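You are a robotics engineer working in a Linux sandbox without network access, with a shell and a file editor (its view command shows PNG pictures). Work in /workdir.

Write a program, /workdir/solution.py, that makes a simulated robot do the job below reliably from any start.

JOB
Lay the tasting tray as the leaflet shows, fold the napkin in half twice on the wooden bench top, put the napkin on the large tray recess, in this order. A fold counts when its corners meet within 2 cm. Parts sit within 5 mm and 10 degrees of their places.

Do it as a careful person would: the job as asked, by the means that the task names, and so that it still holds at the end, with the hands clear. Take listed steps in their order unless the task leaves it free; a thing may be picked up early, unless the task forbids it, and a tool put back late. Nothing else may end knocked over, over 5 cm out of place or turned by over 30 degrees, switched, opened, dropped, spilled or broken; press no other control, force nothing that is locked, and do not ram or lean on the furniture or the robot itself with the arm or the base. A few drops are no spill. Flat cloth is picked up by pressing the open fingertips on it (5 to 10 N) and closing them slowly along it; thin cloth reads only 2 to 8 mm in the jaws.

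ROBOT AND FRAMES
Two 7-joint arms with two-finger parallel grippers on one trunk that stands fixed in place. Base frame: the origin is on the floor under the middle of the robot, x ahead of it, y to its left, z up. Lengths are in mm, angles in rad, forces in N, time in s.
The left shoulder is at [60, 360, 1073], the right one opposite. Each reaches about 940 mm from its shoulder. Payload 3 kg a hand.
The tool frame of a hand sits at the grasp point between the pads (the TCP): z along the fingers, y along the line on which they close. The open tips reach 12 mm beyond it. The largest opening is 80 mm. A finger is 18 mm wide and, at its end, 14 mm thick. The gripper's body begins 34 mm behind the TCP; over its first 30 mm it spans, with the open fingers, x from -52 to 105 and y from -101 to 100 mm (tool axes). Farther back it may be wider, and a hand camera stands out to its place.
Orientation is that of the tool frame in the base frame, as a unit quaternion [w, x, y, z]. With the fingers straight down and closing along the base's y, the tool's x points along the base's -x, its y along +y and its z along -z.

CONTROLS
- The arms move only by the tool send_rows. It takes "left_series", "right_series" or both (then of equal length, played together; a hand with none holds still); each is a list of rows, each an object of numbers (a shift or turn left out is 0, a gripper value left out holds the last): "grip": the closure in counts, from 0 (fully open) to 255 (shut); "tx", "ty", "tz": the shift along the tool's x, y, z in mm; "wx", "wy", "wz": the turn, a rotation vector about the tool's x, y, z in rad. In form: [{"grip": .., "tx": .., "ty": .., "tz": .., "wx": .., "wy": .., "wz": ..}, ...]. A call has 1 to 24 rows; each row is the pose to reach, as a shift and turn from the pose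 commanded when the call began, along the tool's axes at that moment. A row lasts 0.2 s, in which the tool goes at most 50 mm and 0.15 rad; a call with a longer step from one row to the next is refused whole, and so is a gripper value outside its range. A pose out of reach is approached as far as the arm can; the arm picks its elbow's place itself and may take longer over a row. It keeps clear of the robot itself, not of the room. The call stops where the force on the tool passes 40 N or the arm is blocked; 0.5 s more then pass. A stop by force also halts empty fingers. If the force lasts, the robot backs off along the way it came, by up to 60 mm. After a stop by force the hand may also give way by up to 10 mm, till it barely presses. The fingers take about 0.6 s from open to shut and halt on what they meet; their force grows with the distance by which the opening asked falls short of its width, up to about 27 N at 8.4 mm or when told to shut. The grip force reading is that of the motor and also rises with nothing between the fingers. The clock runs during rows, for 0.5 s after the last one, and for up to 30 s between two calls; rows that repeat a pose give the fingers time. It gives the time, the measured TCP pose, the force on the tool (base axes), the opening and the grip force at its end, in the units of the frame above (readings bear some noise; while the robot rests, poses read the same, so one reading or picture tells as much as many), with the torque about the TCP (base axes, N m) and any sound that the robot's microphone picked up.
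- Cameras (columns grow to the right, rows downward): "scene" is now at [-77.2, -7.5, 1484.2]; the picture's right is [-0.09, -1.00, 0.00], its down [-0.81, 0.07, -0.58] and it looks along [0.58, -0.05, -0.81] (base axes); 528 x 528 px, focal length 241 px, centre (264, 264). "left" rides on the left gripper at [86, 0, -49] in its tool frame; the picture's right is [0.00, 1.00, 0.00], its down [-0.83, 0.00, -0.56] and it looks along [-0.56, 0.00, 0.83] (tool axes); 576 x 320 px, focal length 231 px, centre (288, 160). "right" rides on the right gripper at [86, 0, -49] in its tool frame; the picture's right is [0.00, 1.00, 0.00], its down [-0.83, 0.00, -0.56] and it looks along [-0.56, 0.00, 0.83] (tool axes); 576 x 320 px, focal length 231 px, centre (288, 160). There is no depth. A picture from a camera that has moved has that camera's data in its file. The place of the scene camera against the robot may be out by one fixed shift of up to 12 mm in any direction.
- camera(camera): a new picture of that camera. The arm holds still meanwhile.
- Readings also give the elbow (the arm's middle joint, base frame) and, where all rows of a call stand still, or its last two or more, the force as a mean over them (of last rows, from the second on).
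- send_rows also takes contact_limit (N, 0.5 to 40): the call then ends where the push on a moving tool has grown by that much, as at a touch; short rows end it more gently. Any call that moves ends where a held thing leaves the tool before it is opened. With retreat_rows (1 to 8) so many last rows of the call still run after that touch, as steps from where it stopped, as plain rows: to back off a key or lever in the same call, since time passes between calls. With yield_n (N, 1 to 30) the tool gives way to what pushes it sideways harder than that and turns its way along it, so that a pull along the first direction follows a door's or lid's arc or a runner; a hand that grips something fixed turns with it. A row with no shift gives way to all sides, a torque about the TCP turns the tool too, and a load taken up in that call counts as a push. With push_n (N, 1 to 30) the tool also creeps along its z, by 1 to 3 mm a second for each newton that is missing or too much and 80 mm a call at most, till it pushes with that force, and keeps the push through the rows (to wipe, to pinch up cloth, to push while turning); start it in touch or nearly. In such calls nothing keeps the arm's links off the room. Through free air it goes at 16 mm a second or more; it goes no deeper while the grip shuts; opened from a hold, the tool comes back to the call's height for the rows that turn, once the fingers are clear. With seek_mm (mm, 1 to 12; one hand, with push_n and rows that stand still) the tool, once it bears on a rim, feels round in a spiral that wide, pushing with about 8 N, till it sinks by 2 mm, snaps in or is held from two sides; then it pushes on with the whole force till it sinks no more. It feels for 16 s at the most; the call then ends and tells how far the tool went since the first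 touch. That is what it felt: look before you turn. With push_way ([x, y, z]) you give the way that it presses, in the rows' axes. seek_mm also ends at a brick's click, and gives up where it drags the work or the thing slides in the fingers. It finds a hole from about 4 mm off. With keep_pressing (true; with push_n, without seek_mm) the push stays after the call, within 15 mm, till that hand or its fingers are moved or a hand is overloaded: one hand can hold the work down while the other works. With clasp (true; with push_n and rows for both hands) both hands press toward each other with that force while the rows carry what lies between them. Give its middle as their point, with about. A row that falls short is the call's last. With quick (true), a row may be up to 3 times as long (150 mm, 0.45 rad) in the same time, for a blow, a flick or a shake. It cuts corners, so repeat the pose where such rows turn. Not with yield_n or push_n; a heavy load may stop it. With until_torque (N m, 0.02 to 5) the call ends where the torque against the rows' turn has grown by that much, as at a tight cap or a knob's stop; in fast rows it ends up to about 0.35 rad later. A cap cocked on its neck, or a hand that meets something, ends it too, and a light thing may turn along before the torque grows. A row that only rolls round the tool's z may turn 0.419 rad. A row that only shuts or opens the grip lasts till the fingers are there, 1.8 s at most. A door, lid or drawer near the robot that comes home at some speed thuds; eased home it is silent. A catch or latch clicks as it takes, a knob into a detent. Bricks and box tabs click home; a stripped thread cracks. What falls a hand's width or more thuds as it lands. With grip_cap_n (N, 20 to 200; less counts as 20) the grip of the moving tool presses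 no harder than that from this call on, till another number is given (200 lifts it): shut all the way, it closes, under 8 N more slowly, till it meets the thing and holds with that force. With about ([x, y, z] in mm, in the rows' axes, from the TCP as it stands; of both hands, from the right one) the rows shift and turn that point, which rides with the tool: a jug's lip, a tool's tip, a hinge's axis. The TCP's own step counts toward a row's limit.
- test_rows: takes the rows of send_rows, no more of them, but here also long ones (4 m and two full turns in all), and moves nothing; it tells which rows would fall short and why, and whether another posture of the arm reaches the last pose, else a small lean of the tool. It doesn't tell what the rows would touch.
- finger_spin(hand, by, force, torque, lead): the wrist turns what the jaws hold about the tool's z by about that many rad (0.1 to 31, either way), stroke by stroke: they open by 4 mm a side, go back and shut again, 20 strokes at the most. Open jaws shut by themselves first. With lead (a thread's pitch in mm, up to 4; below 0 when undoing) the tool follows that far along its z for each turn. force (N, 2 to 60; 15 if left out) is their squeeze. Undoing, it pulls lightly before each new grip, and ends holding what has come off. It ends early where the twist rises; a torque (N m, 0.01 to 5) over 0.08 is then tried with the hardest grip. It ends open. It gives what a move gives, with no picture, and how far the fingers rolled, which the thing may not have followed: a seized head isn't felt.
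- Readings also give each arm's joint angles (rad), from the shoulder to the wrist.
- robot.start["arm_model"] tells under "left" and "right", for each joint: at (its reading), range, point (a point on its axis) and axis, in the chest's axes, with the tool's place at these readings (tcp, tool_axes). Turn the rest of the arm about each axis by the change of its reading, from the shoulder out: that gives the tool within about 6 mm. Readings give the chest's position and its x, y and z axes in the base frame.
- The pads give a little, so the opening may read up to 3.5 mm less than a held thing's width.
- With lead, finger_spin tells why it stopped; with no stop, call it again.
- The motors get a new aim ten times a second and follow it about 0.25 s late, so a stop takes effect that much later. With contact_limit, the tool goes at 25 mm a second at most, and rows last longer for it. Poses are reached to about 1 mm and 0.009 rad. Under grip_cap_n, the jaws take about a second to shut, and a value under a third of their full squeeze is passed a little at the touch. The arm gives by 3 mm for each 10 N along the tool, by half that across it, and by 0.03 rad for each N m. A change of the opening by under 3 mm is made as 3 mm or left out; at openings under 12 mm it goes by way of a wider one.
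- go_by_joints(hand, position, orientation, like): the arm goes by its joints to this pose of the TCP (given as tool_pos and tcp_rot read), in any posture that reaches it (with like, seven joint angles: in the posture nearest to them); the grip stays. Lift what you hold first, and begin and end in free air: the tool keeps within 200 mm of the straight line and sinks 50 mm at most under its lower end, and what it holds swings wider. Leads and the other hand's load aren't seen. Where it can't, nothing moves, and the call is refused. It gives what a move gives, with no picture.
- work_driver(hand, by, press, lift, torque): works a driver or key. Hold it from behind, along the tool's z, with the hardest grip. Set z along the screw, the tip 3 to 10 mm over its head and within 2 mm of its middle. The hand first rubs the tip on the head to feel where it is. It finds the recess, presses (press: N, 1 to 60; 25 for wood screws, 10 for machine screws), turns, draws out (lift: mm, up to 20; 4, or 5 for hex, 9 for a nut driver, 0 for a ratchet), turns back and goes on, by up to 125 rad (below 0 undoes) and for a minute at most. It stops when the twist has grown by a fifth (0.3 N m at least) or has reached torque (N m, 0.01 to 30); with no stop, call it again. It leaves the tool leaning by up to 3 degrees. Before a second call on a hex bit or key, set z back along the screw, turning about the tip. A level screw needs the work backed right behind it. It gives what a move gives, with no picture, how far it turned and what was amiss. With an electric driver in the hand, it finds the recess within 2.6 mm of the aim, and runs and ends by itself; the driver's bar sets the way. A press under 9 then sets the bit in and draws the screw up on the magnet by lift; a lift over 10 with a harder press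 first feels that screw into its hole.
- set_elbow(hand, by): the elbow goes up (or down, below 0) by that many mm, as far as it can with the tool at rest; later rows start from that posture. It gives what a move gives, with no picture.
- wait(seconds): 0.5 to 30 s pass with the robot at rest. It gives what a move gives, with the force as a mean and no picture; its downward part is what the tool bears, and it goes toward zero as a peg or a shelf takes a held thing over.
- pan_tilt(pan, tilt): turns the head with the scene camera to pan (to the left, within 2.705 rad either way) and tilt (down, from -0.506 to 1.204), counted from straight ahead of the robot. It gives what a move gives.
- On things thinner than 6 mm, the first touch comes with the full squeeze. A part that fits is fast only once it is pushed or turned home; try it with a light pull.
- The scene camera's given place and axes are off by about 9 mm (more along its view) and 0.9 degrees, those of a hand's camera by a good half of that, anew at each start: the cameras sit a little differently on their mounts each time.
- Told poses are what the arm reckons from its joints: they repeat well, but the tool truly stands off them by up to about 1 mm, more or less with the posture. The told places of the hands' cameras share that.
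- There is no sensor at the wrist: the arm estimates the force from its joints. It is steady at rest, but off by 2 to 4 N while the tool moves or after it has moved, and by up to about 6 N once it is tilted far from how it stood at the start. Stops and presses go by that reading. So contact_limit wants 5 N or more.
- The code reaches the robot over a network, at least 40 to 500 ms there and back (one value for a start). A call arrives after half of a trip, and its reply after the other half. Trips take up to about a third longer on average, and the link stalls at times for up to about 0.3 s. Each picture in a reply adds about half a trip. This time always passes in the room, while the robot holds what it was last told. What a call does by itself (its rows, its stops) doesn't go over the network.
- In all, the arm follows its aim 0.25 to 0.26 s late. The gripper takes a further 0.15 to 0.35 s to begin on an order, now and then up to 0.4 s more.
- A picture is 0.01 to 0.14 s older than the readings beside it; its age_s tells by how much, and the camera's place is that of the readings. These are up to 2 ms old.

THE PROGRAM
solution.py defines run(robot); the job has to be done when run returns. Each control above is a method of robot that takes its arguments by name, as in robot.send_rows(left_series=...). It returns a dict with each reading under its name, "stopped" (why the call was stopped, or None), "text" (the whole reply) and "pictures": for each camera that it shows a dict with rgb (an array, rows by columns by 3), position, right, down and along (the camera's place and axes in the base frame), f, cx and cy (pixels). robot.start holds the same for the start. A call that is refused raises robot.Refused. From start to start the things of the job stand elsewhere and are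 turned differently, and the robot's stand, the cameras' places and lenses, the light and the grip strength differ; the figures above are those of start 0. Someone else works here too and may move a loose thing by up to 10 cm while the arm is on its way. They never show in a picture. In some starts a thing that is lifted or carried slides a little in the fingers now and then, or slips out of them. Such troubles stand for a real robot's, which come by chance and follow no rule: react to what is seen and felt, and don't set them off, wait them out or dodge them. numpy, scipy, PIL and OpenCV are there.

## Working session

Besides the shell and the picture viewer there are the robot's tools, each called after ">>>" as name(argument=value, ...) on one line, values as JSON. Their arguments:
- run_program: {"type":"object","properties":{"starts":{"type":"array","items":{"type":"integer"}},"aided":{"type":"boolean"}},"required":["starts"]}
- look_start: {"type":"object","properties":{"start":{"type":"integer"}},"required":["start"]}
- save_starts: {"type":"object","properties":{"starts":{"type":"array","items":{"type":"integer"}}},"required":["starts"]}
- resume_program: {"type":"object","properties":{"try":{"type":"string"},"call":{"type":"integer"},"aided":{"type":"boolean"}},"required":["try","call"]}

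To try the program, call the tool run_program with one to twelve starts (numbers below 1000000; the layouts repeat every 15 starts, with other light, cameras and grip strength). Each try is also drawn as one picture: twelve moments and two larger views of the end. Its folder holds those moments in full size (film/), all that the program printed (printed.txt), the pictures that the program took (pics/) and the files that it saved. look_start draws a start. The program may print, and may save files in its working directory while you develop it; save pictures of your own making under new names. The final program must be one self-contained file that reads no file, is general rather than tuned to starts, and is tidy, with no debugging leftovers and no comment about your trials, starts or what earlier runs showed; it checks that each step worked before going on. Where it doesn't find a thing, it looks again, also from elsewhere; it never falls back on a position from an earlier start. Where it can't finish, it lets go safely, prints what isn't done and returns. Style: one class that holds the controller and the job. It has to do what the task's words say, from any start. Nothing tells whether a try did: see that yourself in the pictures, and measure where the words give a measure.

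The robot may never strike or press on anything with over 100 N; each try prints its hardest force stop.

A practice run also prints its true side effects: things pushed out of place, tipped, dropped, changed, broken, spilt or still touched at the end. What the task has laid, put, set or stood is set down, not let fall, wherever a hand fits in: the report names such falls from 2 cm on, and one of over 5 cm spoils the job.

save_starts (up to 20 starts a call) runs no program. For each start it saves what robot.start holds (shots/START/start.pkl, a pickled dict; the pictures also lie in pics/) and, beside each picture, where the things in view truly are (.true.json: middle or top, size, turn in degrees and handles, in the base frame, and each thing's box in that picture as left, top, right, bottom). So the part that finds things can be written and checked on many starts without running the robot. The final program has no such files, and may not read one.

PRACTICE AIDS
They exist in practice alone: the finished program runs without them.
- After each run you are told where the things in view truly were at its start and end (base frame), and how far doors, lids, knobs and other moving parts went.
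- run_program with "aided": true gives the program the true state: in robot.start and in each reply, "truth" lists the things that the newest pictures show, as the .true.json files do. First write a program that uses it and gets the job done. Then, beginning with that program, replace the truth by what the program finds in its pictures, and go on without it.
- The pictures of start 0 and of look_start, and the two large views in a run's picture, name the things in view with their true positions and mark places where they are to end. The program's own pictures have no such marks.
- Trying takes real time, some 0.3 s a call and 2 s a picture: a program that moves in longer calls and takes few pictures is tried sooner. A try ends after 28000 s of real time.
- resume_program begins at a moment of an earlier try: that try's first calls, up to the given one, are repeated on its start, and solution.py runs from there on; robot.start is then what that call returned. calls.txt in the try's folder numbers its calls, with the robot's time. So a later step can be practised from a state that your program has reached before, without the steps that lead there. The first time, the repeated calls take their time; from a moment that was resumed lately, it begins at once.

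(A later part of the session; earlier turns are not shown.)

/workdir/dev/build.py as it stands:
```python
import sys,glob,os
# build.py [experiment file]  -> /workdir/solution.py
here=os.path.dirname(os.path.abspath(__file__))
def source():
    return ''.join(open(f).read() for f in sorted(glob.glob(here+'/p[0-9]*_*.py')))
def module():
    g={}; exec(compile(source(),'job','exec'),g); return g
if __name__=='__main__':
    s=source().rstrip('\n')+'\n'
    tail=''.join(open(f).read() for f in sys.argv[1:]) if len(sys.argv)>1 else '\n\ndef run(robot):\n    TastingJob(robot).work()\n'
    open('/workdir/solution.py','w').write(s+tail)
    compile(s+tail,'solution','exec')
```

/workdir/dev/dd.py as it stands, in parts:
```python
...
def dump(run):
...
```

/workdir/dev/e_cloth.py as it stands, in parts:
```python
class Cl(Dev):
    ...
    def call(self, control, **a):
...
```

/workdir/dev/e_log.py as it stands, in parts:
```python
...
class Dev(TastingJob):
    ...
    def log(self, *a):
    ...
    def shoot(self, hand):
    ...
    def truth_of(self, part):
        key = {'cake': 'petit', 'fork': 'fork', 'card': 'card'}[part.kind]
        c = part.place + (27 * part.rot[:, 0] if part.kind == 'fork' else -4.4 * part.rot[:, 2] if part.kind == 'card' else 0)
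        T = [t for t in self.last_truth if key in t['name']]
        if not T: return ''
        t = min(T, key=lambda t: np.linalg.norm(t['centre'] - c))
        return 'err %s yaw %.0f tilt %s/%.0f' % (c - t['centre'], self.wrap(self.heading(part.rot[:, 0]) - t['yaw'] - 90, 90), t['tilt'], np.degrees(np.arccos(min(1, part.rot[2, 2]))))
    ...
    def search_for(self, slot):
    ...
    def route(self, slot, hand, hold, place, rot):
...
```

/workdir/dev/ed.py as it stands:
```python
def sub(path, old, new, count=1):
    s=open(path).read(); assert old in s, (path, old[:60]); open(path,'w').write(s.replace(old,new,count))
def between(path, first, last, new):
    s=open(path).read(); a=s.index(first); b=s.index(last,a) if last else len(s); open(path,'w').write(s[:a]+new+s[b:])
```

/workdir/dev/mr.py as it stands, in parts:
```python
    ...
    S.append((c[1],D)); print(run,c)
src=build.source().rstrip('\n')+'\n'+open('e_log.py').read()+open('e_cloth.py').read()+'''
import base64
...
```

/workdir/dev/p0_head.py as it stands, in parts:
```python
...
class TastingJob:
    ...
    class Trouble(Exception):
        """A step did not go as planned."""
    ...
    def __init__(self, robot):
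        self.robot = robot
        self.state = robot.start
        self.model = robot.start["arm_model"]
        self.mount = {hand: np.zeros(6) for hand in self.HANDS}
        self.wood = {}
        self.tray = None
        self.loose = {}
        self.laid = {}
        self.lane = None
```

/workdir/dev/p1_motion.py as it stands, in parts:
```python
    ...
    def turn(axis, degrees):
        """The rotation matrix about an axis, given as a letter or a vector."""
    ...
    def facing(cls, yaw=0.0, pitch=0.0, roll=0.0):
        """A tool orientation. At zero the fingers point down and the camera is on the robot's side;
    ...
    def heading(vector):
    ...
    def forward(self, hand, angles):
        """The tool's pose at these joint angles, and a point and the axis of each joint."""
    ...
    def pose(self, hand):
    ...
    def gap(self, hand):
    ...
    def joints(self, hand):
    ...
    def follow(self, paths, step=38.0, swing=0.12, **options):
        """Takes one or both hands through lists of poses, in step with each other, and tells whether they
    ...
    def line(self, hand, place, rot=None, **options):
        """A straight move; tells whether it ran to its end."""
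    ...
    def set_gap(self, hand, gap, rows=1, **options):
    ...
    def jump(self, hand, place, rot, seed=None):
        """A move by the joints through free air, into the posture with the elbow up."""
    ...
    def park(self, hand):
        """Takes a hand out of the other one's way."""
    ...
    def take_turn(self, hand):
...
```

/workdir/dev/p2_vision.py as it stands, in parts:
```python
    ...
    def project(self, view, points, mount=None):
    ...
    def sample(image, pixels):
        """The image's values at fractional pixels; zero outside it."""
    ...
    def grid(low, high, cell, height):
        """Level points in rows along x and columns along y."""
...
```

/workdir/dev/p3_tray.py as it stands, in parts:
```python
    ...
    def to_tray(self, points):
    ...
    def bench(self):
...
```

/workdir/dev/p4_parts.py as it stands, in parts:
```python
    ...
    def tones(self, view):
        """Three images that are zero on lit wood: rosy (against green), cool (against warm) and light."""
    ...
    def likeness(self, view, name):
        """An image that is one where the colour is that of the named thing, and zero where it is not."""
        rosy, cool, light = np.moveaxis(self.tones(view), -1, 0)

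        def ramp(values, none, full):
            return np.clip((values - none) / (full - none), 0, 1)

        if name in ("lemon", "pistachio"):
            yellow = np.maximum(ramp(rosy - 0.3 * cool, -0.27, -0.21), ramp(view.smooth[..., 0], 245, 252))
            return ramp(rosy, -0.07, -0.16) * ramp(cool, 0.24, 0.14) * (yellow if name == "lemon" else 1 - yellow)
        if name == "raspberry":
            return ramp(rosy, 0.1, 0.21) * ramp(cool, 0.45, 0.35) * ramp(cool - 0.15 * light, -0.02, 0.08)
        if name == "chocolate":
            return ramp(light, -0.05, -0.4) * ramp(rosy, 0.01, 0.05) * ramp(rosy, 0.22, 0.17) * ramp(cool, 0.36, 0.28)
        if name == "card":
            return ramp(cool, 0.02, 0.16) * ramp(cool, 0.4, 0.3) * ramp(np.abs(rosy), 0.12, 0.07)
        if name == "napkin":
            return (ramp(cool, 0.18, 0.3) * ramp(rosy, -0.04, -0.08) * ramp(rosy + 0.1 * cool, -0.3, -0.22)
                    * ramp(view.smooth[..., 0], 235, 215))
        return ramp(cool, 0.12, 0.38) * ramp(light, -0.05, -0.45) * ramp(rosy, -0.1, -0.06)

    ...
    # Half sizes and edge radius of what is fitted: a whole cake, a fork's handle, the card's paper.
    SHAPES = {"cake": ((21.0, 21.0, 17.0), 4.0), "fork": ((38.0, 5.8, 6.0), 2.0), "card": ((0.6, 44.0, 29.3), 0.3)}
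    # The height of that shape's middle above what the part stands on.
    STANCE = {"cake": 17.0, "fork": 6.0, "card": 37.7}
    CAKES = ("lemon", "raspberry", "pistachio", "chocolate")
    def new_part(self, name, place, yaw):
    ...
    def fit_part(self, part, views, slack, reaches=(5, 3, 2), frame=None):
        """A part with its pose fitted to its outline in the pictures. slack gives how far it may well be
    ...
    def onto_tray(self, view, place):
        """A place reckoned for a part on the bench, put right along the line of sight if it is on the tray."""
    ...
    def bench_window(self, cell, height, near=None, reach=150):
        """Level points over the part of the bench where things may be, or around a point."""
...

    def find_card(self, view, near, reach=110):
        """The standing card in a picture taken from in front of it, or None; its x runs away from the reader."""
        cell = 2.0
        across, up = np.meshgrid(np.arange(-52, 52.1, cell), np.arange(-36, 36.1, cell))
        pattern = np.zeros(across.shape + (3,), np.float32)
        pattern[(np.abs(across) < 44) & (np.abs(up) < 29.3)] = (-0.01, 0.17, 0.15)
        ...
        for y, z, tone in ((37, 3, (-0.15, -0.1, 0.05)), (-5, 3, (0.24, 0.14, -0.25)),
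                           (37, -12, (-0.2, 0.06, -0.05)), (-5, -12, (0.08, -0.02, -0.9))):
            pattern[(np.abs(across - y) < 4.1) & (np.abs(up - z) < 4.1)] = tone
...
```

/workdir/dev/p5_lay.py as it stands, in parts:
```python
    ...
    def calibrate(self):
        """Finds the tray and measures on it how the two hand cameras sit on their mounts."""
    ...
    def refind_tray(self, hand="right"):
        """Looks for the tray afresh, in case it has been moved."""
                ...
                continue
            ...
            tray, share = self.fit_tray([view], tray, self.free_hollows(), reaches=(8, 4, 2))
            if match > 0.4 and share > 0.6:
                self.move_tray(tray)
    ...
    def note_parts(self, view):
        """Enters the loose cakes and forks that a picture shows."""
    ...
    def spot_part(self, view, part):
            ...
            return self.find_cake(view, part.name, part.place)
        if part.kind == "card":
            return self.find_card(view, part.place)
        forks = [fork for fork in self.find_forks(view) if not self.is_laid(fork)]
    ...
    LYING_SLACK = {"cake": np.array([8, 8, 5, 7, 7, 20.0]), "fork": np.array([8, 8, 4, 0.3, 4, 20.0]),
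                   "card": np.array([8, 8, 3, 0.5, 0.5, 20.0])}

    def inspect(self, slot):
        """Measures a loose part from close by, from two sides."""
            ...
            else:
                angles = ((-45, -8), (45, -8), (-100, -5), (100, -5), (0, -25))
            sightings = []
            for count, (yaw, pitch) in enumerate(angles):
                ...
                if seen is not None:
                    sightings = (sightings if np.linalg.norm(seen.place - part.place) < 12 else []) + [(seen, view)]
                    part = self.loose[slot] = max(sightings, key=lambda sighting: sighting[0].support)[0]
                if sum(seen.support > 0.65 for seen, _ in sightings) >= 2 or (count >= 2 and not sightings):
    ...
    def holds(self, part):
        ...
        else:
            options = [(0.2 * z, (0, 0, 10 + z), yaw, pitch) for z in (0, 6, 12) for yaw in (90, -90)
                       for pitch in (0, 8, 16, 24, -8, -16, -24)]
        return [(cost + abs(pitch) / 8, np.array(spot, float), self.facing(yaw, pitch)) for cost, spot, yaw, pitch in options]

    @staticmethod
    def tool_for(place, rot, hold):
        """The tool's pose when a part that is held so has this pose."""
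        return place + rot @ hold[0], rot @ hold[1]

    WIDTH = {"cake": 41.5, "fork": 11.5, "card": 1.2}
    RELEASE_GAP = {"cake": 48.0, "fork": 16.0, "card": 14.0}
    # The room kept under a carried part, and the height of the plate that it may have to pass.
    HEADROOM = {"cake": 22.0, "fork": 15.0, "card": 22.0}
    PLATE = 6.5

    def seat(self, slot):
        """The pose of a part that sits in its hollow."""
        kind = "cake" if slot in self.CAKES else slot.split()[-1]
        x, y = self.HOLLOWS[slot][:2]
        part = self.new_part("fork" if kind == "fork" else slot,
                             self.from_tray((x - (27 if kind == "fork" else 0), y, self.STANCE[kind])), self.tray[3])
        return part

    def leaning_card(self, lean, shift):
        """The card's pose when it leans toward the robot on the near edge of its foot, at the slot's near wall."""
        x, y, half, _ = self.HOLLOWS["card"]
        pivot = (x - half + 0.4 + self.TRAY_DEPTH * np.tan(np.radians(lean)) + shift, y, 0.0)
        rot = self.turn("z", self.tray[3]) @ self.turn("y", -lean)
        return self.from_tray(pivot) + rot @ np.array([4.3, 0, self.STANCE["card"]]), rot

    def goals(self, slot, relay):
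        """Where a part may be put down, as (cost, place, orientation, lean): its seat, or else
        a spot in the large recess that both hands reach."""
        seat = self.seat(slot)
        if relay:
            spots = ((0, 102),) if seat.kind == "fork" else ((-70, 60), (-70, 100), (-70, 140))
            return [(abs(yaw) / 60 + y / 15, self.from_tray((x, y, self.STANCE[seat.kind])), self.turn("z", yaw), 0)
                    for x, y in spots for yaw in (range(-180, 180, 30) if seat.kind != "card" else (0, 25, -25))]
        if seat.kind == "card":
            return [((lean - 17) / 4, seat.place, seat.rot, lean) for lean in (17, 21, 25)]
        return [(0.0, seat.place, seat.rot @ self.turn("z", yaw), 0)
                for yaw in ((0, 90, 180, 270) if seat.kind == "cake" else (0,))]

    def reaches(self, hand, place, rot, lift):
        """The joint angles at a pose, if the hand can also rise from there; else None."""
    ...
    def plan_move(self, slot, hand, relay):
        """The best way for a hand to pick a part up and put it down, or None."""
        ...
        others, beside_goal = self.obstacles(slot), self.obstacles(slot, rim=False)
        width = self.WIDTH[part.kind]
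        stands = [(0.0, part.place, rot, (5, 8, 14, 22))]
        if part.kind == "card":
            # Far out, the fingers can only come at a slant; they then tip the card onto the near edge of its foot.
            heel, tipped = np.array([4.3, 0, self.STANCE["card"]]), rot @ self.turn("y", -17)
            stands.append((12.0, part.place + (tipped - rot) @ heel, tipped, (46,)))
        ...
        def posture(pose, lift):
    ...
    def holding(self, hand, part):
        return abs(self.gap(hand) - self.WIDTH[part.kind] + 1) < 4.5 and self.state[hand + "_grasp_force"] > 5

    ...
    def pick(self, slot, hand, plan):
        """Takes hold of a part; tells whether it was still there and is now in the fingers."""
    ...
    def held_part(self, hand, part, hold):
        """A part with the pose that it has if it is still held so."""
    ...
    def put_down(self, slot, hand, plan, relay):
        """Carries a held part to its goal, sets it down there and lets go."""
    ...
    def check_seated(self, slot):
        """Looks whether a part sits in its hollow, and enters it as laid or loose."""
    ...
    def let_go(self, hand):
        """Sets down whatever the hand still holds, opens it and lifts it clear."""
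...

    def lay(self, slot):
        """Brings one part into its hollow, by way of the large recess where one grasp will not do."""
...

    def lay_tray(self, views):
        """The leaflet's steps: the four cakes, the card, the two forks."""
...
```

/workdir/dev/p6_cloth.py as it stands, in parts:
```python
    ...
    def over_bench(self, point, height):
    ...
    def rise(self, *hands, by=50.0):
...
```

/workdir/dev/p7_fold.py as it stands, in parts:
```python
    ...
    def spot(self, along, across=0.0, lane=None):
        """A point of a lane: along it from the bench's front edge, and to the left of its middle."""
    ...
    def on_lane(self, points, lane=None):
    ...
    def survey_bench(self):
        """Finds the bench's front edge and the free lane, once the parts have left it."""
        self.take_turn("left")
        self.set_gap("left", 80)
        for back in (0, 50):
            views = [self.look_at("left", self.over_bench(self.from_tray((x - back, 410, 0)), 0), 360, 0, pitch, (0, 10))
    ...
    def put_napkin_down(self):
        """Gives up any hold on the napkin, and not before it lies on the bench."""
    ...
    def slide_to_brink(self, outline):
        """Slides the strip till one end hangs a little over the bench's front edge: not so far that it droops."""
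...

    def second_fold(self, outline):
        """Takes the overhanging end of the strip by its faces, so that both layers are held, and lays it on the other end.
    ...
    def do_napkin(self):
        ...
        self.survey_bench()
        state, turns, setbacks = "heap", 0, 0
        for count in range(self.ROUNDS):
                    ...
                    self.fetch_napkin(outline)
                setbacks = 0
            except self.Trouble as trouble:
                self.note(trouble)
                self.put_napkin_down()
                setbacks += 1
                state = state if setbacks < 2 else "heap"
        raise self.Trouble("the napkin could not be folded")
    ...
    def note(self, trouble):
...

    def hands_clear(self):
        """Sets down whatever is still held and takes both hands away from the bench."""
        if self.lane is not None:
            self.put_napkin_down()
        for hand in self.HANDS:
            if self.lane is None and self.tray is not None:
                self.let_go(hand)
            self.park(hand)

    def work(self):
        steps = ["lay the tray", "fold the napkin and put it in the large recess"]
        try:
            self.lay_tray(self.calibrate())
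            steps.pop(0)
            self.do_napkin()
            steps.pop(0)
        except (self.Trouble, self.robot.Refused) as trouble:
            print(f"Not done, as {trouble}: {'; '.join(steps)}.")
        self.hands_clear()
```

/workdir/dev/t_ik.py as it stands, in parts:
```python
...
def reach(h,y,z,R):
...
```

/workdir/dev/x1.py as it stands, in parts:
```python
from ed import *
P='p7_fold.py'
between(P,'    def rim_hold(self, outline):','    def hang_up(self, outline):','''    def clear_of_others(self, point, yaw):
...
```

View /tmp/a.png

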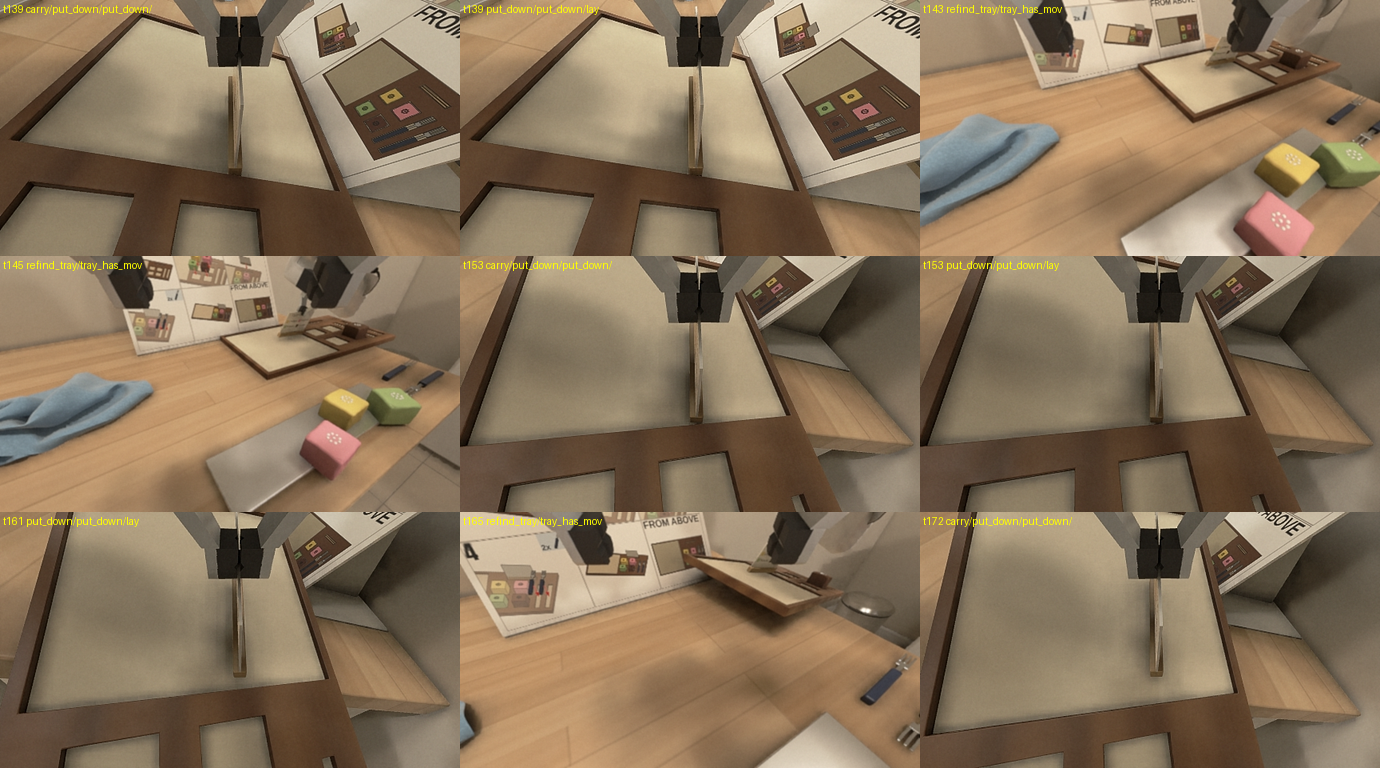

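```bash
cd /workdir/dev; cp p4_parts.py old11_p4.txt; cp p5_lay.py old11_p5.txt; cp p7_fold.py old11_p7.txt
cat > x2.py <<'E'
from ed import *
P4,P5,P7='p4_parts.py','p5_lay.py','p7_fold.py'
sub(P4,'''        if name == "card":
            return ramp''','''        if name.endswith("card"):
            return ramp''')
sub(P4,'''"card": ((0.6, 44.0, 29.3), 0.3)}''','''"card": ((0.6, 44.0, 29.3), 0.3),
              "fallen card": ((29.3, 44.0, 0.6), 0.3)}''')
sub(P4,'''"card": 37.7}''','''"card": 37.7, "fallen card": 2.2}''')
s=open(P4).read()
s=s[:s.index('    def find_card(')]+'''    @staticmethod
    def card_pattern(left, up, printed=True):
        """The tones of the card's front or back at points that lie so far left of and above the paper's middle."""
        pattern = np.zeros(left.shape + (3,), np.float32)
        pattern[(np.abs(left) < 44) & (np.abs(up) < 29.3)] = (-0.01, 0.17, 0.15)
        pattern[(np.abs(left) < 44) & (np.abs(up + 33.5) <= 4.2)] = (0.0, -0.08, -0.3)
        for y, z, tone in ((37, 3, (-0.15, -0.1, 0.05)), (-5, 3, (0.24, 0.14, -0.25)),
                           (37, -12, (-0.2, 0.06, -0.05)), (-5, -12, (0.08, -0.02, -0.9))) * printed:
            pattern[(np.abs(left - y) < 4.1) & (np.abs(up - z) < 4.1)] = tone
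        return cv2.GaussianBlur(pattern, (0, 0), 0.7)

    def matches(self, view, points, pattern):
        """How well a pattern of tones fits at each place of a plane of points."""
        seen = self.sample(self.tones(view) * view.clear[..., None], self.project(view, points))
        return sum(weight * cv2.matchTemplate(np.ascontiguousarray(seen[..., k]), np.ascontiguousarray(pattern[..., k]),
                                              cv2.TM_CCOEFF_NORMED) for k, weight in enumerate((0.45, 0.3, 0.25)))

    def standing_card(self, view, near, reach):
        """The best fit of a card that stands facing the camera; its x runs away from the reader."""
        cell = 2.0
        left, up = np.meshgrid(np.arange(-52, 52.1, cell), np.arange(-36, 36.1, cell))
        pattern = self.card_pattern(left, up)
        window = self.bench_window(4.0, self.bench + self.STANCE["card"], near, reach)
        middle, (deep, wide) = window.mean((0, 1)), np.ptp(window[..., :2], axis=(0, 1)) / 2
        strip = np.stack(np.broadcast_arrays(0.0, np.arange(-wide - 52, wide + 52, cell)[None, :], up[:, :1]), -1)
        best = (0.0, middle, 0)
        for yaw in range(-48, 49, 12):
            rot = self.turn("z", yaw)
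            extent = abs(deep * rot[0, 0]) + abs(wide * rot[1, 0])
            for depth in np.arange(-extent, extent, 5.0):
                points = middle + (strip + [depth, 0, 0]) @ rot.T
                if (points[0, 0] - view.place) @ rot[:, 0] < 40:
                    continue
                scores = self.matches(view, points, pattern)[0]
                column = int(np.argmax(scores))
                if scores[column] > best[0]:
                    best = (scores[column], points[len(up) // 2, column + left.shape[1] // 2], yaw)
        card = self.new_part("card", self.onto_tray(view, best[1]), best[2])
        card.match = float(best[0])
        return self.fit_part(card, [view], np.array([8, 8, 0.5, 0.3, 0.3, 15]))

    def fallen_card(self, view, near, reach):
        """The best fit of a card that has toppled over; its x runs from its foot to its top."""
        cell, best = 2.0, (-np.inf,)
        patch = self.grid((-46, -52), (38.1, 52.1), cell, 0.0)
        for height, yaw in itertools.product((0, 12), range(0, 360, 10)):
            points = self.grid((-reach - 46, -reach - 52), (reach + 38, reach + 52), cell, 0.0) @ self.turn("z", yaw).T
            points += self.over_bench(near, self.STANCE["fallen card"] + height)
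            for printed in (True, False):
                scores = self.matches(view, points, self.card_pattern(patch[..., 1], patch[..., 0], printed))
                row, column = np.unravel_index(np.argmax(scores), scores.shape)
                best = max(best, (scores[row, column], points[row + 23, column + 26], yaw, printed), key=lambda entry: entry[0])
        card = self.new_part("fallen card", best[1], best[2])
        card.match, card.face_up = float(best[0]), best[3]
        return self.fit_part(card, [view], self.LYING_SLACK[card.kind], (8, 5, 3, 2), card.rot)

    def find_card(self, view, near, reach=110):
        """The card in a picture, standing or not, or None."""
        cards = [self.standing_card(view, near, reach)]
        if cards[0].match < 0.6 or cards[0].support < 0.75:
            cards.append(self.fallen_card(view, near, reach))
        return max((card for card in cards if card.match > 0.4 and card.support > 0.35),
                   key=lambda card: card.match + card.support / 2, default=None)
'''
open(P4,'w').write(s)
sub(P5,'''        if part.kind == "card":
            return self.find_card(view, part.place)''','''        if part.kind.endswith("card"):
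            return self.find_card(view, part.place)''')
sub(P5,'''"card": np.array([8, 8, 3, 0.5, 0.5, 20.0])}''','''"card": np.array([8, 8, 3, 0.5, 0.5, 20.0]), "fallen card": np.array([8, 8, 5, 6, 12, 20.0])}''')
sub(P5,'''                    sightings = (sightings if np.linalg.norm(seen.place - part.place) < 12 else []) + [(seen, view)]
''','''                    same = seen.kind == part.kind and np.linalg.norm(seen.place - part.place) < 12
                    sightings = (sightings if same else []) + [(seen, view)]
''')
sub(P5,'''            if match > 0.4 and share > 0.6:''','''            if match > 0.4 and share > 0.6 and np.linalg.norm(tray[:2] - self.tray[:2]) < 150:''')
sub(P5,'''        else:
            options = [(0.2 * z, (0, 0, 10 + z)''','''        elif part.kind == "fallen card":
            options = [(0.0, (-33.5, 0, 13.5), yaw, pitch) for yaw in (90, -90) for pitch in (0, 8, -8, 16, -16)]
        else:
            options = [(0.2 * z, (0, 0, 10 + z)''')
sub(P5,'''"fork": 11.5, "card": 1.2}''','''"fork": 11.5, "card": 1.2, "fallen card": 8.4}''')
sub(P5,'''"fork": 16.0, "card": 14.0}''','''"fork": 16.0, "card": 14.0, "fallen card": 18.0}''')
sub(P5,'''    # The room kept under a carried part, and the height of the plate that it may have to pass.
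    HEADROOM = {"cake": 22.0, "fork": 15.0, "card": 22.0}''','''    # The room kept under a carried part, which may slide down in the fingers, and the height of the plate that it may pass.
    HEADROOM = {"cake": 22.0, "fork": 15.0, "card": 30.0, "fallen card": 12.0}''')
sub(P5,'''        a spot in the large recess that both hands reach."""
        seat = self.seat(slot)
''','''        a spot in the large recess that both hands reach. A fallen card goes to the bench's front edge with its
        top over it, or else is turned part of the way."""
        seat = self.seat(slot)
        if self.loose[slot].kind == "fallen card":
            spots = [(0, 1, 0)] + [(8 + abs(yaw) / 15, 75, yaw) for yaw in (0, 45, -45, 90, -90, 135, -135)]
            return [(cost + abs(across) / 40, self.over_bench(self.spot(along, across), self.STANCE["fallen card"]),
                     self.turn("z", self.lane.yaw + 180 + yaw), 0) for cost, along, yaw in spots for across in (0, -50)]
''')
sub(P5,'''        width = self.WIDTH[part.kind]
        stands =''','''        width = self.WIDTH[part.kind]
        if part.kind == "fallen card":
            # Where it leans on something, the hand's body sets a limit to the slant.
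            rot = rot @ self.turn("y", max(np.degrees(np.arcsin(rot[2, 0])) - 20, 0))
        stands =''')
sub(P5,'''        return abs(self.gap(hand) - self.WIDTH[part.kind] + 1) < 4.5 and self.state[hand + "_grasp_force"] > 5''',
'''        gap = self.gap(hand)
        return gap > 0.3 and abs(gap - self.WIDTH[part.kind] + 1) < 4.5 and self.state[hand + "_grasp_force"] > 5''')
between(P5,'    def lay(self, slot):','    def lay_tray(','''    def stand_card_up(self):
        """Takes the fallen card by the faces of its top, which overhangs the bench, and stands it up facing the robot."""
        card = self.loose["card"]
        top = Record(origin=(card.place + 29.3 * card.rot[:, 0])[:2], yaw=self.heading(-card.rot[:, 0]))

        def station(along, lift, roll):
            """The pose that has the card's foot so far behind the place of its top, and so high."""
            sine, cosine = np.sin(np.radians(roll)), np.cos(np.radians(roll))
            return self.brink_pose(top, along - 46 * sine, 0, lift + 46 * cosine + 4.3 * sine, roll)

        for hand in self.HANDS:
            self.park(hand)
        self.set_gap("left", 80)
        if not (self.jump("left", *station(0, 95, 70), self.FLIPPED_WRIST) and self.line("left", *station(15, 0, 75))):
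            raise self.Trouble("the left hand did not get to the bench's edge")
        self.line("left", *station(67, 0, 75), step=5, contact_limit=8)
        self.set_gap("left", 0, rows=8)
        self.call("wait", seconds=0.5)
        self.follow({"left": [station(*values) for values in ((67, 8, 75), (72, 12, 48), (85, 12, 12), (95, 12, 0))]}, step=10)
        self.loose["card"] = self.new_part("card", self.over_bench(self.spot(95, 0, top), self.STANCE["card"]), 0)
        if self.holding("left", self.loose["card"]):
            rot = self.pose("left")[1]
            tips = self.pose("left")[0] + self.TIP * rot[:, 2]
            poses = [(tips - self.TIP * frame[:, 2], frame)
                     for frame in (self.turn("z", yaw) @ rot for yaw in range(0, 181 if card.face_up else 1, 15))]
            self.follow({"left": list(itertools.takewhile(lambda pose: self.posture("left", *pose) is not None, poses))})
            self.line("left", self.pose("left")[0] - 13 * self.UP, step=1.3, contact_limit=7)
        self.set_gap("left", self.RELEASE_GAP["card"])
        self.rise("left", by=60)

    def lay(self, slot):
        """Brings one part into its hollow, by way of the large recess where one grasp will not do."""
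        for _ in range(10):
            fallen = self.inspect(slot).kind == "fallen card"
            if fallen and self.lane is None:
                self.survey_bench()
            options = [(None if fallen else self.plan_move(slot, "right", False), "right", False)]
            if options[0][0] is None or options[0][0].tight:
                options += [(self.plan_move(slot, hand, True), hand, True) for hand in self.HANDS]
            options = [option for option in options if option[0] is not None]
            if not options:
                raise self.Trouble(f"the {slot} is out of reach")
            plan, hand, relay = min(options, key=lambda option: (option[0].tight, option[2], option[0].cost))
            if not self.pick(slot, hand, plan):
                continue
            try:
                if self.put_down(slot, hand, plan, relay) and self.check_seated(slot):
                    return
            except self.Trouble as trouble:
                self.note(trouble)
                self.loose[slot] = self.held_part(hand, self.loose[slot], plan.hold)
                self.let_go(hand)
                self.take_turn("right")
                self.refind_tray()
            else:
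                if fallen and self.on_lane(self.loose[slot].place[:2])[0] < 8:
                    self.stand_card_up()
        raise self.Trouble(f"the {slot} does not sit in its place")

''')
between(P7,'    def second_fold(self, outline):','        self.set_gap("left", 80)\n        if not (self.jump','''    def brink_pose(self, lane, along, across, height, roll):
        """The left hand's pose with its fingertips at a place of a lane, and rolled up from pointing down
        to pointing along the lane; rolled more if it is out of reach."""
        # The wrist comes back from pointing ahead only if the fingers point a little outward of the arm.
        outward = np.clip(28 + self.heading(lane.origin - self.forward("left", self.joints("left"))[2][1, :2]), 0, 18)
        tips = self.over_bench(self.spot(along, across, lane), height)
        rots = [self.facing(lane.yaw - 90, 0, roll + extra) @ self.turn("y", outward) for extra in range(0, 31, 6)]
        poses = [(tips - self.TIP * rot[:, 2], rot) for rot in rots]
        return next((pose for pose in poses if roll > 20 or self.posture("left", *pose) is not None), poses[0])

    def second_fold(self, outline):
        """Takes the overhanging end of the strip by its faces, so that both layers are held, and lays it on the other end.
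        Returns how far apart the corners are then seen to lie."""
        strip = self.slide_to_brink(outline)

        def station(along, height, roll, side=strip.side):
            return self.brink_pose(strip, along, side - self.GRIP_INSIDE, height, roll)

''')
sub(P7,'''            except self.Trouble as trouble:
                self.note(trouble)
                self.put_napkin_down()''','''            except self.setbacks as trouble:
                self.note(trouble)
                self.put_napkin_down()''')
sub(P7,'''        state, turns, setbacks = "heap", 0, 0''','''        state, turns, failures = "heap", 0, 0''')
sub(P7,'''                setbacks = 0
''','''                failures = 0
''')
sub(P7,'''                setbacks += 1
                state = state if setbacks < 2 else "heap"''','''                failures += 1
                state = state if failures < 2 else "heap"''')
s=open(P7).read()
s=s[:s.index('    def hands_clear(')]+'''    def hands_clear(self):
        """Sets down whatever is still held and takes both hands away from the bench."""
        for hand in self.HANDS:
            if self.tray is not None and self.gap(hand) < 60:
                self.let_go(hand)
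            self.park(hand)

    def work(self):
        steps = [("lay the tray", lambda: self.lay_tray(self.calibrate())),
                 ("fold the napkin and put it in the large recess", self.do_napkin),
                 ("see that the tray is still as it was laid", self.check_tray)]
        try:
            while steps:
                steps[0][1]()
                steps.pop(0)
        except self.setbacks as trouble:
            print(f"Not done, as {trouble}: {'; '.join(name for name, _ in steps)}.")
        self.hands_clear()
'''
open(P7,'w').write(s)
sub('p0_head.py','''        self.state = robot.start
''','''        self.setbacks = (self.Trouble, robot.Refused, ValueError, IndexError)
        self.state = robot.start
''')
E
python3 x2.py && python3 build.py && cat dd.py sv.py | head -60; cat fake2.py
```

```text
import build,pickle,numpy as np,cv2,glob
from tl import *
from types import SimpleNamespace as N
np.set_printoptions(precision=1,suppress=True,linewidth=170)
J=build.module()['TastingJob']
start=pickle.load(open('/workdir/shots/0/start.pkl','rb'))
def dump(run):
    d=pickle.load(open(sorted(glob.glob('/workdir/runs/'+run))[-1]+'/dump.pkl','rb'))
    j=J(N(start=start)); j.mount=d['mount']; j.tray=d['tray']; j.wood=d['wood']; j.extra=d.get('extra')
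    V=[]
    for i,s in enumerate(d['shots']):
        v=j.as_view(s['hand'],s['pic'],s['tool'],s['gap']); v.truth=s['truth']; v.tag=s['tag']; v.index=i; v.clock=s['clock']; v.tray=s['tray']; v.other=s['other']; V.append(v)
    return j,V
def zoom(v,box=None,s=3):
    im=v.rgb.astype(np.uint8)
    im=cv2.resize(im,None,fx=s,fy=s,interpolation=cv2.INTER_CUBIC)
    return im
def dots(im,px,s,c,r=1):
    for p in np.reshape(px,(-1,2)):
        if np.isfinite(p).all(): cv2.circle(im,(int(round((p[0]+.5)*s)),int(round((p[1]+.5)*s))),r,c,-1)
import sys,glob
from dd import *
# sv.py RUNPREFIX cols scale tag... : top views (ortho) with true corners, of the pictures whose tag holds one of the words
def top(j,v,s=1.0,box=None):
    x0,x1,y0,y1=box or (530,950,j.tray[1]+170,j.tray[1]+650)
    xs=x1-(np.arange(int((x1-x0)*s))+.5)/s; ys=y1-(np.arange(int((y1-y0)*s))+.5)/s
    X=np.stack(np.broadcast_arrays(xs[:,None],ys[None,:],j.bench+2),-1)
    im=j.sample(v.rgb,j.project(v,X)); im=np.clip(im*(200/np.percentile(v.rgb[...,0],85)),0,255).astype(np.uint8)
    P=lambda p:(int((y1-p[1])*s),int((x1-p[0])*s))
    for t in v.truth:
        if t['name']=='napkin':
            for k,c in enumerate(t['own_corners']):
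                col=(255,0,0) if c[2]<760 else (255,255,0)
                cv2.circle(im,P(c),3,col,1); cv2.putText(im,'%d'%k,P(np.array(c)+[3,-3,0]),0,0.45,col)
    return im
if __name__=='__main__':
    ims=[];lab=[]
    for d in sorted(glob.glob('/workdir/runs/'+sys.argv[1]+'*'),key=lambda s:int(s.split('start')[-1].split('_')[0])):
        name=d.split('/')[-1]; j,V=dump(name)
        for v in V:
            if any(k in v.tag or k==str(v.index) for k in sys.argv[4:]):
                ims.append(top(j,v,float(sys.argv[3]))); lab.append('%s %d t%.0f %s %s'%(name[9:],v.index,v.clock,v.hand[0],v.tag[:18]))
    sheet(ims,int(sys.argv[2]),'/tmp/a.png',lab,1); print(len(ims))
from fake import *
for run in sys.argv[1:]:
    f=Fake(run); f.lane=pickle.load(open('/workdir/runs/'+run+'/dump.pkl','rb'))['more']['lane']; print(run,f.lane.origin); f.stage=''
    f.take_turn('left')
    f.off=(0,0); f.length=350
    f.rim_hold=lambda o:(f.spot(270,50),(-90,-180))
    tips=iter([(150,-65),(130,-92),(100,-30)])
    def sc(near):
        f.look_at("left", f.over_bench(near, 0), 230, 0, -15, (0, 10, 20, 30, 40)); return f.C(f.spot(*next(tips)),0)
    f.see_corner=sc
    spans=iter([290,400,340,270,260])
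    def st(most):
        (l,R),r=f.pose('left'),f.pose('right')[0]; f.line('left',r+f.unit(l-r)*next(spans),R); print(' stretch'); return f.span()
    f.stretch=st
    f.spread_napkin(N(points=np.array([f.spot(280,0)])))
    for name,al in (('turn_over',110),('first_fold',172)):
        print(name); f.take_turn('left'); lc=f.lift_clear
        def l2(*h,**k): print('   pitch',[round(f.pitch_of(x)) for x in h],f.joints('right').round(2)); J.lift_clear(f,*h,**k)
        f.lift_clear=l2
        getattr(f,name)(([f.spot(al,131*s) for s in(1,-1)],263)); print('   end',[(f.on_lane(f.pose(h)[0][:2]).round(),round(f.pose(h)[0][2]-790),round(np.degrees(np.arccos(-f.pose(h)[1][2,2])))) for h in f.HANDS])
```

```bash
cd /workdir/dev; cat > t_c3.py <<'E'
import sys,time
from dd import *
from multiprocessing import Pool
def one(name):
    out=[]
    try: j,V=dump(name)
    except Exception as e: return []
    for v in V:
        t=[t for t in v.truth if 'card' in t['name']]
        if not t or v.gap<60 or v.tray is None or not any(k in v.tag for k in('inspect','search_for')): continue
        t=t[0]; j.tray=v.tray; c=np.array(t['centre'],float); p=j.project(v,c)
        if not(60<p[0]<516 and 50<p[1]<270): continue
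        if t['tilt']<30 and 'inspect' in v.tag and np.linalg.norm(p-[288,160])>60: continue
        t0=time.process_time()
        a=j.standing_card(v,c+[20,-15,0],110); b=j.fallen_card(v,c+[20,-15,0],110); r=j.find_card(v,c+[20,-15,0],110)
        out.append('%s %s t%.0f tilt %d yaw %d | st %.2f %.2f | fa %.2f %.2f up%d yaw %.0f slope %.0f err %s -> %s cpu %.1f'%(name,v.tag[:8],v.clock,t['tilt'],t['yaw'],a.match,a.support,b.match,b.support,b.face_up,j.heading(b.rot[:,0]),np.degrees(np.arcsin(b.rot[2,0])),(b.place-4.2*b.rot[:,0]-c),r and r.kind,time.process_time()-t0))
    return out
if __name__=='__main__':
    names=[d.split('/')[-1] for a in sys.argv[1:] for d in sorted(glob.glob('/workdir/runs/'+a))]
    for o in Pool(6).map(one,names):
        for l in o: print(l)
E
nproc; OMP_NUM_THREADS=1 python3 t_c3.py 054_start16 052_start8 042_start0 054_start2[0-3]
```

```text
2
```

```bash
cd /workdir/dev; python3 - <<'E'
from dd import *
j,V=dump('054_start16')
for v in V[8:30]: print(v.tag,v.clock,v.gap,v.tray is None,[(t['tilt'],t['centre']) for t in v.truth if 'card' in t['name']])
E
```

```text
Traceback (most recent call last):
  File "<stdin>", line 2, in <module>
  File "/workdir/dev/dd.py", line 9, in dump
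    j=J(N(start=start)); j.mount=d['mount']; j.tray=d['tray']; j.wood=d['wood']; j.extra=d.get('extra')
  File "job", line 31, in __init__
AttributeError: 'types.SimpleNamespace' object has no attribute 'Refused'
```

```bash
cd /workdir/dev; sed -i 's/J(N(start=start))/J(N(start=start,Refused=KeyError))/' dd.py; grep -n "N(start" *.py | grep -v Refused | cut -c1-120; sed -i 's/Pool(6)/Pool(2)/' t_c3.py; OMP_NUM_THREADS=1 python3 t_c3.py 054_start16 052_start8 042_start0 054_start2[0-3]
```

```text
data.py:11:        j=J(N(start=start)); j.mount,j.tray=cal[s]
t_ik.py:4:j=J(N(start=pickle.load(open('../shots/0/start.pkl','rb'))))
t_tray.py:9:    j=J(N(start=start))
054_start16 search_f t35 tilt 0 yaw -77 | st 0.41 0.74 | fa 0.52 0.12 up0 yaw 54 slope 2 err [109.4 -64.4 -20.8] -> card cpu 2.9
054_start16 inspect/ t96 tilt 0 yaw -77 | st 0.47 0.86 | fa 0.50 0.09 up0 yaw 47 slope -1 err [115.8 -68.6 -31.8] -> card cpu 2.6
054_start16 inspect/ t99 tilt 0 yaw -77 | st 0.34 0.79 | fa 0.57 0.09 up0 yaw 49 slope -6 err [120.1 -68.9 -30.4] -> None cpu 2.5
054_start16 inspect/ t140 tilt 67 yaw -96 | st 0.46 0.24 | fa 0.73 0.84 up1 yaw -6 slope 2 err [ 2.6 -0.3  3.2] -> fallen card cpu 2.3
054_start16 inspect/ t144 tilt 67 yaw -96 | st 0.38 0.19 | fa 0.70 0.93 up1 yaw -10 slope 28 err [ 4.3  0.9 -6.4] -> fallen card cpu 2.3
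054_start16 inspect/ t146 tilt 67 yaw -96 | st 0.41 0.30 | fa 0.71 0.84 up1 yaw -7 slope 3 err [ 2.5 -0.7  2.7] -> fallen card cpu 2.5
054_start16 search_f t149 tilt 67 yaw -96 | st 0.36 0.43 | fa 0.65 0.27 up0 yaw -91 slope -2 err [110.2  -4.   -3.7] -> None cpu 2.9
054_start16 search_f t151 tilt 67 yaw -96 | st 0.48 0.54 | fa 0.64 0.50 up0 yaw -92 slope 0 err [122.3  -6.    4.1] -> fallen card cpu 3.1
054_start16 inspect/ t157 tilt 67 yaw -96 | st 0.39 0.32 | fa 0.68 0.73 up0 yaw 175 slope -11 err [-77.4 -13.7   7.5] -> fallen card cpu 2.5
054_start16 inspect/ t162 tilt 67 yaw -96 | st 0.34 0.34 | fa 0.68 0.73 up0 yaw 175 slope -4 err [-79.2 -26.6   6.6] -> fallen card cpu 2.6
054_start16 inspect/ t164 tilt 67 yaw -96 | st 0.49 0.23 | fa 0.64 0.25 up0 yaw -91 slope -0 err [110.1  -2.6  -4.7] -> None cpu 2.7
054_start16 search_f t167 tilt 67 yaw -96 | st 0.40 0.30 | fa 0.64 0.73 up0 yaw -94 slope -0 err [115.9  -3.1  -4.5] -> fallen card cpu 2.9
054_start16 search_f t173 tilt 67 yaw -96 | st 0.49 0.56 | fa 0.65 0.84 up0 yaw -7 slope 9 err [-92.1 -21.3  -1.6] -> fallen card cpu 2.9
054_start16 inspect/ t180 tilt 67 yaw -96 | st 0.39 0.36 | fa 0.68 0.71 up0 yaw 175 slope -13 err [-77.7 -13.8   7.6] -> fallen card cpu 2.5
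054_start16 inspect/ t183 tilt 67 yaw -96 | st 0.35 0.20 | fa 0.68 0.73 up0 yaw 175 slope -4 err [-79.1 -26.6   6.8] -> fallen card cpu 2.7
054_start16 inspect/ t186 tilt 67 yaw -96 | st 0.49 0.23 | fa 0.64 0.50 up0 yaw -2 slope -0 err [  20.2 -126.5   -3.8] -> fallen card cpu 2.7
054_start16 search_f t188 tilt 67 yaw -96 | st 0.44 0.33 | fa 0.64 0.23 up0 yaw -91 slope 0 err [114.1  -3.   -4.7] -> None cpu 3.0
054_start16 search_f t194 tilt 67 yaw -96 | st 0.48 0.54 | fa 0.64 0.48 up0 yaw -92 slope 0 err [130.3  -5.   -0.5] -> fallen card cpu 3.0
052_start8 search_f t35 tilt 0 yaw -114 | st 0.79 0.58 | fa 0.65 0.44 up1 yaw -27 slope 0 err [ 17.7  -9.  -17.4] -> card cpu 2.7
052_start8 inspect/ t287 tilt 94 yaw -112 | st 0.34 0.28 | fa 0.75 0.73 up0 yaw -177 slope -0 err [-85.4 -33.7  30.5] -> fallen card cpu 2.3
052_start8 inspect/ t291 tilt 94 yaw -112 | st 0.41 0.33 | fa 0.78 1.00 up1 yaw -20 slope -11 err [ 4.3 -2.4 -3.2] -> fallen card cpu 2.6
052_start8 inspect/ t294 tilt 94 yaw -112 | st 0.35 0.27 | fa 0.72 1.00 up1 yaw -21 slope -11 err [ 3.3 -3.  -0.6] -> fallen card cpu 2.4
052_start8 search_f t297 tilt 94 yaw -112 | st 0.45 0.21 | fa 0.73 0.96 up1 yaw -20 slope -9 err [ 5.6 -2.7 -2.8] -> fallen card cpu 2.8
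052_start8 search_f t300 tilt 94 yaw -112 | st 0.38 0.31 | fa 0.69 0.82 up1 yaw -20 slope -9 err [ 5.9 -1.2 -2.9] -> fallen card cpu 2.8
042_start0 search_f t33 tilt 0 yaw -82 | st 0.63 0.75 | fa 0.59 0.58 up1 yaw 8 slope -3 err [ 29.8  -5.6 -28.9] -> card cpu 2.3
054_start20 search_f t39 tilt 0 yaw -102 | st 0.52 0.58 | fa 0.56 0.00 up0 yaw 90 slope 0 err [ 130.  -121.2  -30.9] -> card cpu 2.7
054_start20 inspect/ t176 tilt 0 yaw -102 | st 0.65 0.95 | fa 0.58 0.00 up0 yaw 90 slope 0 err [ 130.  -121.2  -30.9] -> card cpu 1.9
054_start20 inspect/ t181 tilt 0 yaw -102 | st 0.66 0.88 | fa 0.56 0.00 up0 yaw 90 slope 0 err [ 130.  -119.2  -30.9] -> card cpu 2.0
054_start21 search_f t35 tilt 0 yaw -91 | st 0.57 0.69 | fa 0.54 0.61 up1 yaw 8 slope -3 err [ 18.4   2.8 -15. ] -> card cpu 2.7
054_start22 search_f t34 tilt 0 yaw -78 | st 0.42 0.75 | fa 0.59 0.27 up0 yaw 62 slope 0 err [117.5 -67.6 -20.1] -> card cpu 2.9
054_start22 inspect/ t250 tilt 0 yaw -78 | st 0.70 0.66 | fa 0.59 0.79 up0 yaw 0 slope -0 err [ -74.  -138.4   -6.7] -> card cpu 2.4
054_start22 inspect/ t254 tilt 0 yaw -78 | st 0.59 0.80 | fa 0.59 0.08 up0 yaw 30 slope -24 err [ 95.5 -43.9 -31.4] -> card cpu 2.3
054_start23 search_f t39 tilt 0 yaw -114 | st 0.76 0.58 | fa 0.62 0.55 up1 yaw -28 slope 3 err [ 17.   -9.3 -14.1] -> card cpu 2.6
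```

```bash
cd /workdir/dev; cat > x3.py <<'E'
from ed import *
P4,P5,P7='p4_parts.py','p5_lay.py','p7_fold.py'
sub(P4,'def card_pattern(left, up, printed=True):','def card_pattern(left, up):')
sub(P4,"card's front or back at","card's front at")
sub(P4,'(0.08, -0.02, -0.9))) * printed:','(0.08, -0.02, -0.9))):')
sub(P4,'''        card = self.new_part("card", self.onto_tray(view, best[1]), best[2])
        card.match = float(best[0])
        return self.fit_part(card, [view], np.array([8, 8, 0.5, 0.3, 0.3, 15]))
''','''        card = self.new_part("card", self.onto_tray(view, best[1]), best[2])
        card = self.fit_part(card, [view], np.array([8, 8, 0.5, 0.3, 0.3, 15]))
        return card if best[0] > 0.4 and card.support > 0.35 else None
''')
sub(P4,'''"""The best fit of a card that stands facing the camera; its x''','''"""The card if it stands facing the camera, or None; its x''')
s=open(P4).read()
s=s[:s.index('    def fallen_card(')]+'''    def fallen_card(self, view, near, reach):
        """The card if it has toppled onto its back, or None; its x runs from its foot to its top."""
        cell, best = 2.0, (0.0, near, 0)
        up, left, _ = np.moveaxis(self.grid((-46, -52), (38.1, 52.1), cell, 0.0), -1, 0)
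        pattern = self.card_pattern(left, up)
        for height, yaw in itertools.product((0, 12), range(0, 360, 10)):
            points = self.grid((-reach - 46, -reach - 52), (reach + 38, reach + 52), cell, 0.0) @ self.turn("z", yaw).T
            points += self.over_bench(near, self.STANCE["fallen card"] + height)
            scores = self.matches(view, points, pattern)
            row, column = np.unravel_index(np.argmax(scores), scores.shape)
            if scores[row, column] > best[0]:
                best = (scores[row, column], points[row + 23, column + 26], yaw)
        card = self.new_part("fallen card", best[1], best[2])
        card = self.fit_part(card, [view], self.LYING_SLACK[card.kind], (8, 5, 3, 2), card.rot)
        return card if best[0] > 0.55 and card.support > 0.7 else None

    def find_card(self, view, near, reach=110):
        """The card in a picture, standing or not, or None."""
        card = self.standing_card(view, near, reach)
        return card if card and card.support > 0.72 else self.fallen_card(view, near, reach) or card
'''
open(P4,'w').write(s)
sub(P5,'''            else:
                angles = ((-45, -8)''','''            elif part.kind == "fallen card":
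                angles = [(self.heading(part.rot[:, 0]) + yaw, -8) for yaw in (-75, 75, -40, 40, 0)]
            else:
                angles = ((-45, -8)''')
sub(P5,'range(0, 181 if card.face_up else 1, 15)','range(0, 181, 15)')
sub(P5,'''            poses = [(tips - self.TIP * frame[:, 2], frame)
                     for frame in (self.turn("z", yaw) @ rot for yaw in range(0, 181, 15))]''','''            poses = [(tips - self.TIP * frame[:, 2], frame) for frame in (self.turn("z", yaw) @ rot for yaw in range(0, 181, 15))]''')
E
python3 x3.py; cat > e_d.py <<'E'


class Dr(Dev):
    dropped = False
    def note(self, t): self.log('NOTE', t)
    def carry(self, slot, hand, hold, place, rot):
        if slot == 'card' and not self.dropped:
            self.dropped = True
            here, frame = self.pose(hand)
            way = self.route(slot, hand, hold, place, rot)
            k = int(self.tray[0] * 10) % 4
            n = int(len(way) * (0.12, 0.25, 0.4, 0.55)[k])
            hs = ndimage.maximum_filter1d([s[2] for s, _ in way], 5)
            self.follow({hand: [(np.r_[s[:2], h], r) for (s, r), h in zip(way[:n + 1], hs)]}, step=30)
            p, R = self.pose(hand); back = self.held_part(hand, self.loose[slot], hold).rot[:, 0] * [1, 1, 0]
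            self.log('DROP', k, p)
            self.follow({hand: [(p + 4 * back, R, 6), (p + 8 * back, R, 6), (p + 25 * back - [0, 0, 10], R, 6), (p + 45 * back - [0, 0, 10], R, 6)]}, step=30)
            self.set_gap(hand, 0)
            raise self.Trouble('dropped on purpose')
        super().carry(slot, hand, hold, place, rot)
    def truth_of(self, part):
        if part.kind != 'fallen card': return super().truth_of(part)
        T = [t for t in self.last_truth if 'card' in t['name']]
        if not T: return ''
        t = T[0]
        return 'FALLEN err %s yaw %.0f/%.0f slope %.0f/%.0f' % (part.place - 4.2 * part.rot[:, 0] - t['centre'], self.heading(part.rot[:, 0]), t['yaw'] + 90, np.degrees(np.arcsin(part.rot[2, 0])), 90 - t['tilt'])
    def stand_card_up(self):
        self.log('STAND'); super().stand_card_up()
    def holding(self, hand, part):
        ok = super().holding(hand, part)
        if 'card' in part.kind and self.dropped and hand == 'left': self.shoot(hand); self.log('  holding', ok, self.gap(hand), [(t['centre'], t['tilt'], t['yaw']) for t in self.last_truth if 'card' in t['name']])
        return ok


def run(robot):
    j = Dr(robot)
    try:
        for view in j.calibrate():
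            j.note_parts(view)
        for slot in j.CAKES + ("card",):
            if slot not in j.loose: j.search_for(slot)
        for slot in j.CAKES:
            if j.to_tray(j.loose[slot].place)[1] > 100: j.lay(slot)
        j.log('CAKES')
        j.lay('card')
        j.log('DONE')
    except Exception:
        j.log(traceback.format_exc())
    j.dump()
E
python3 - <<'E'
from ed import *
sub('e_log.py',"key = {'cake': 'petit', 'fork': 'fork', 'card': 'card'}[part.kind]","key = {'cake': 'petit', 'fork': 'fork'}.get(part.kind, 'card')")
E
python3 build.py e_log.py e_d.py
```

```text
(no output)
```

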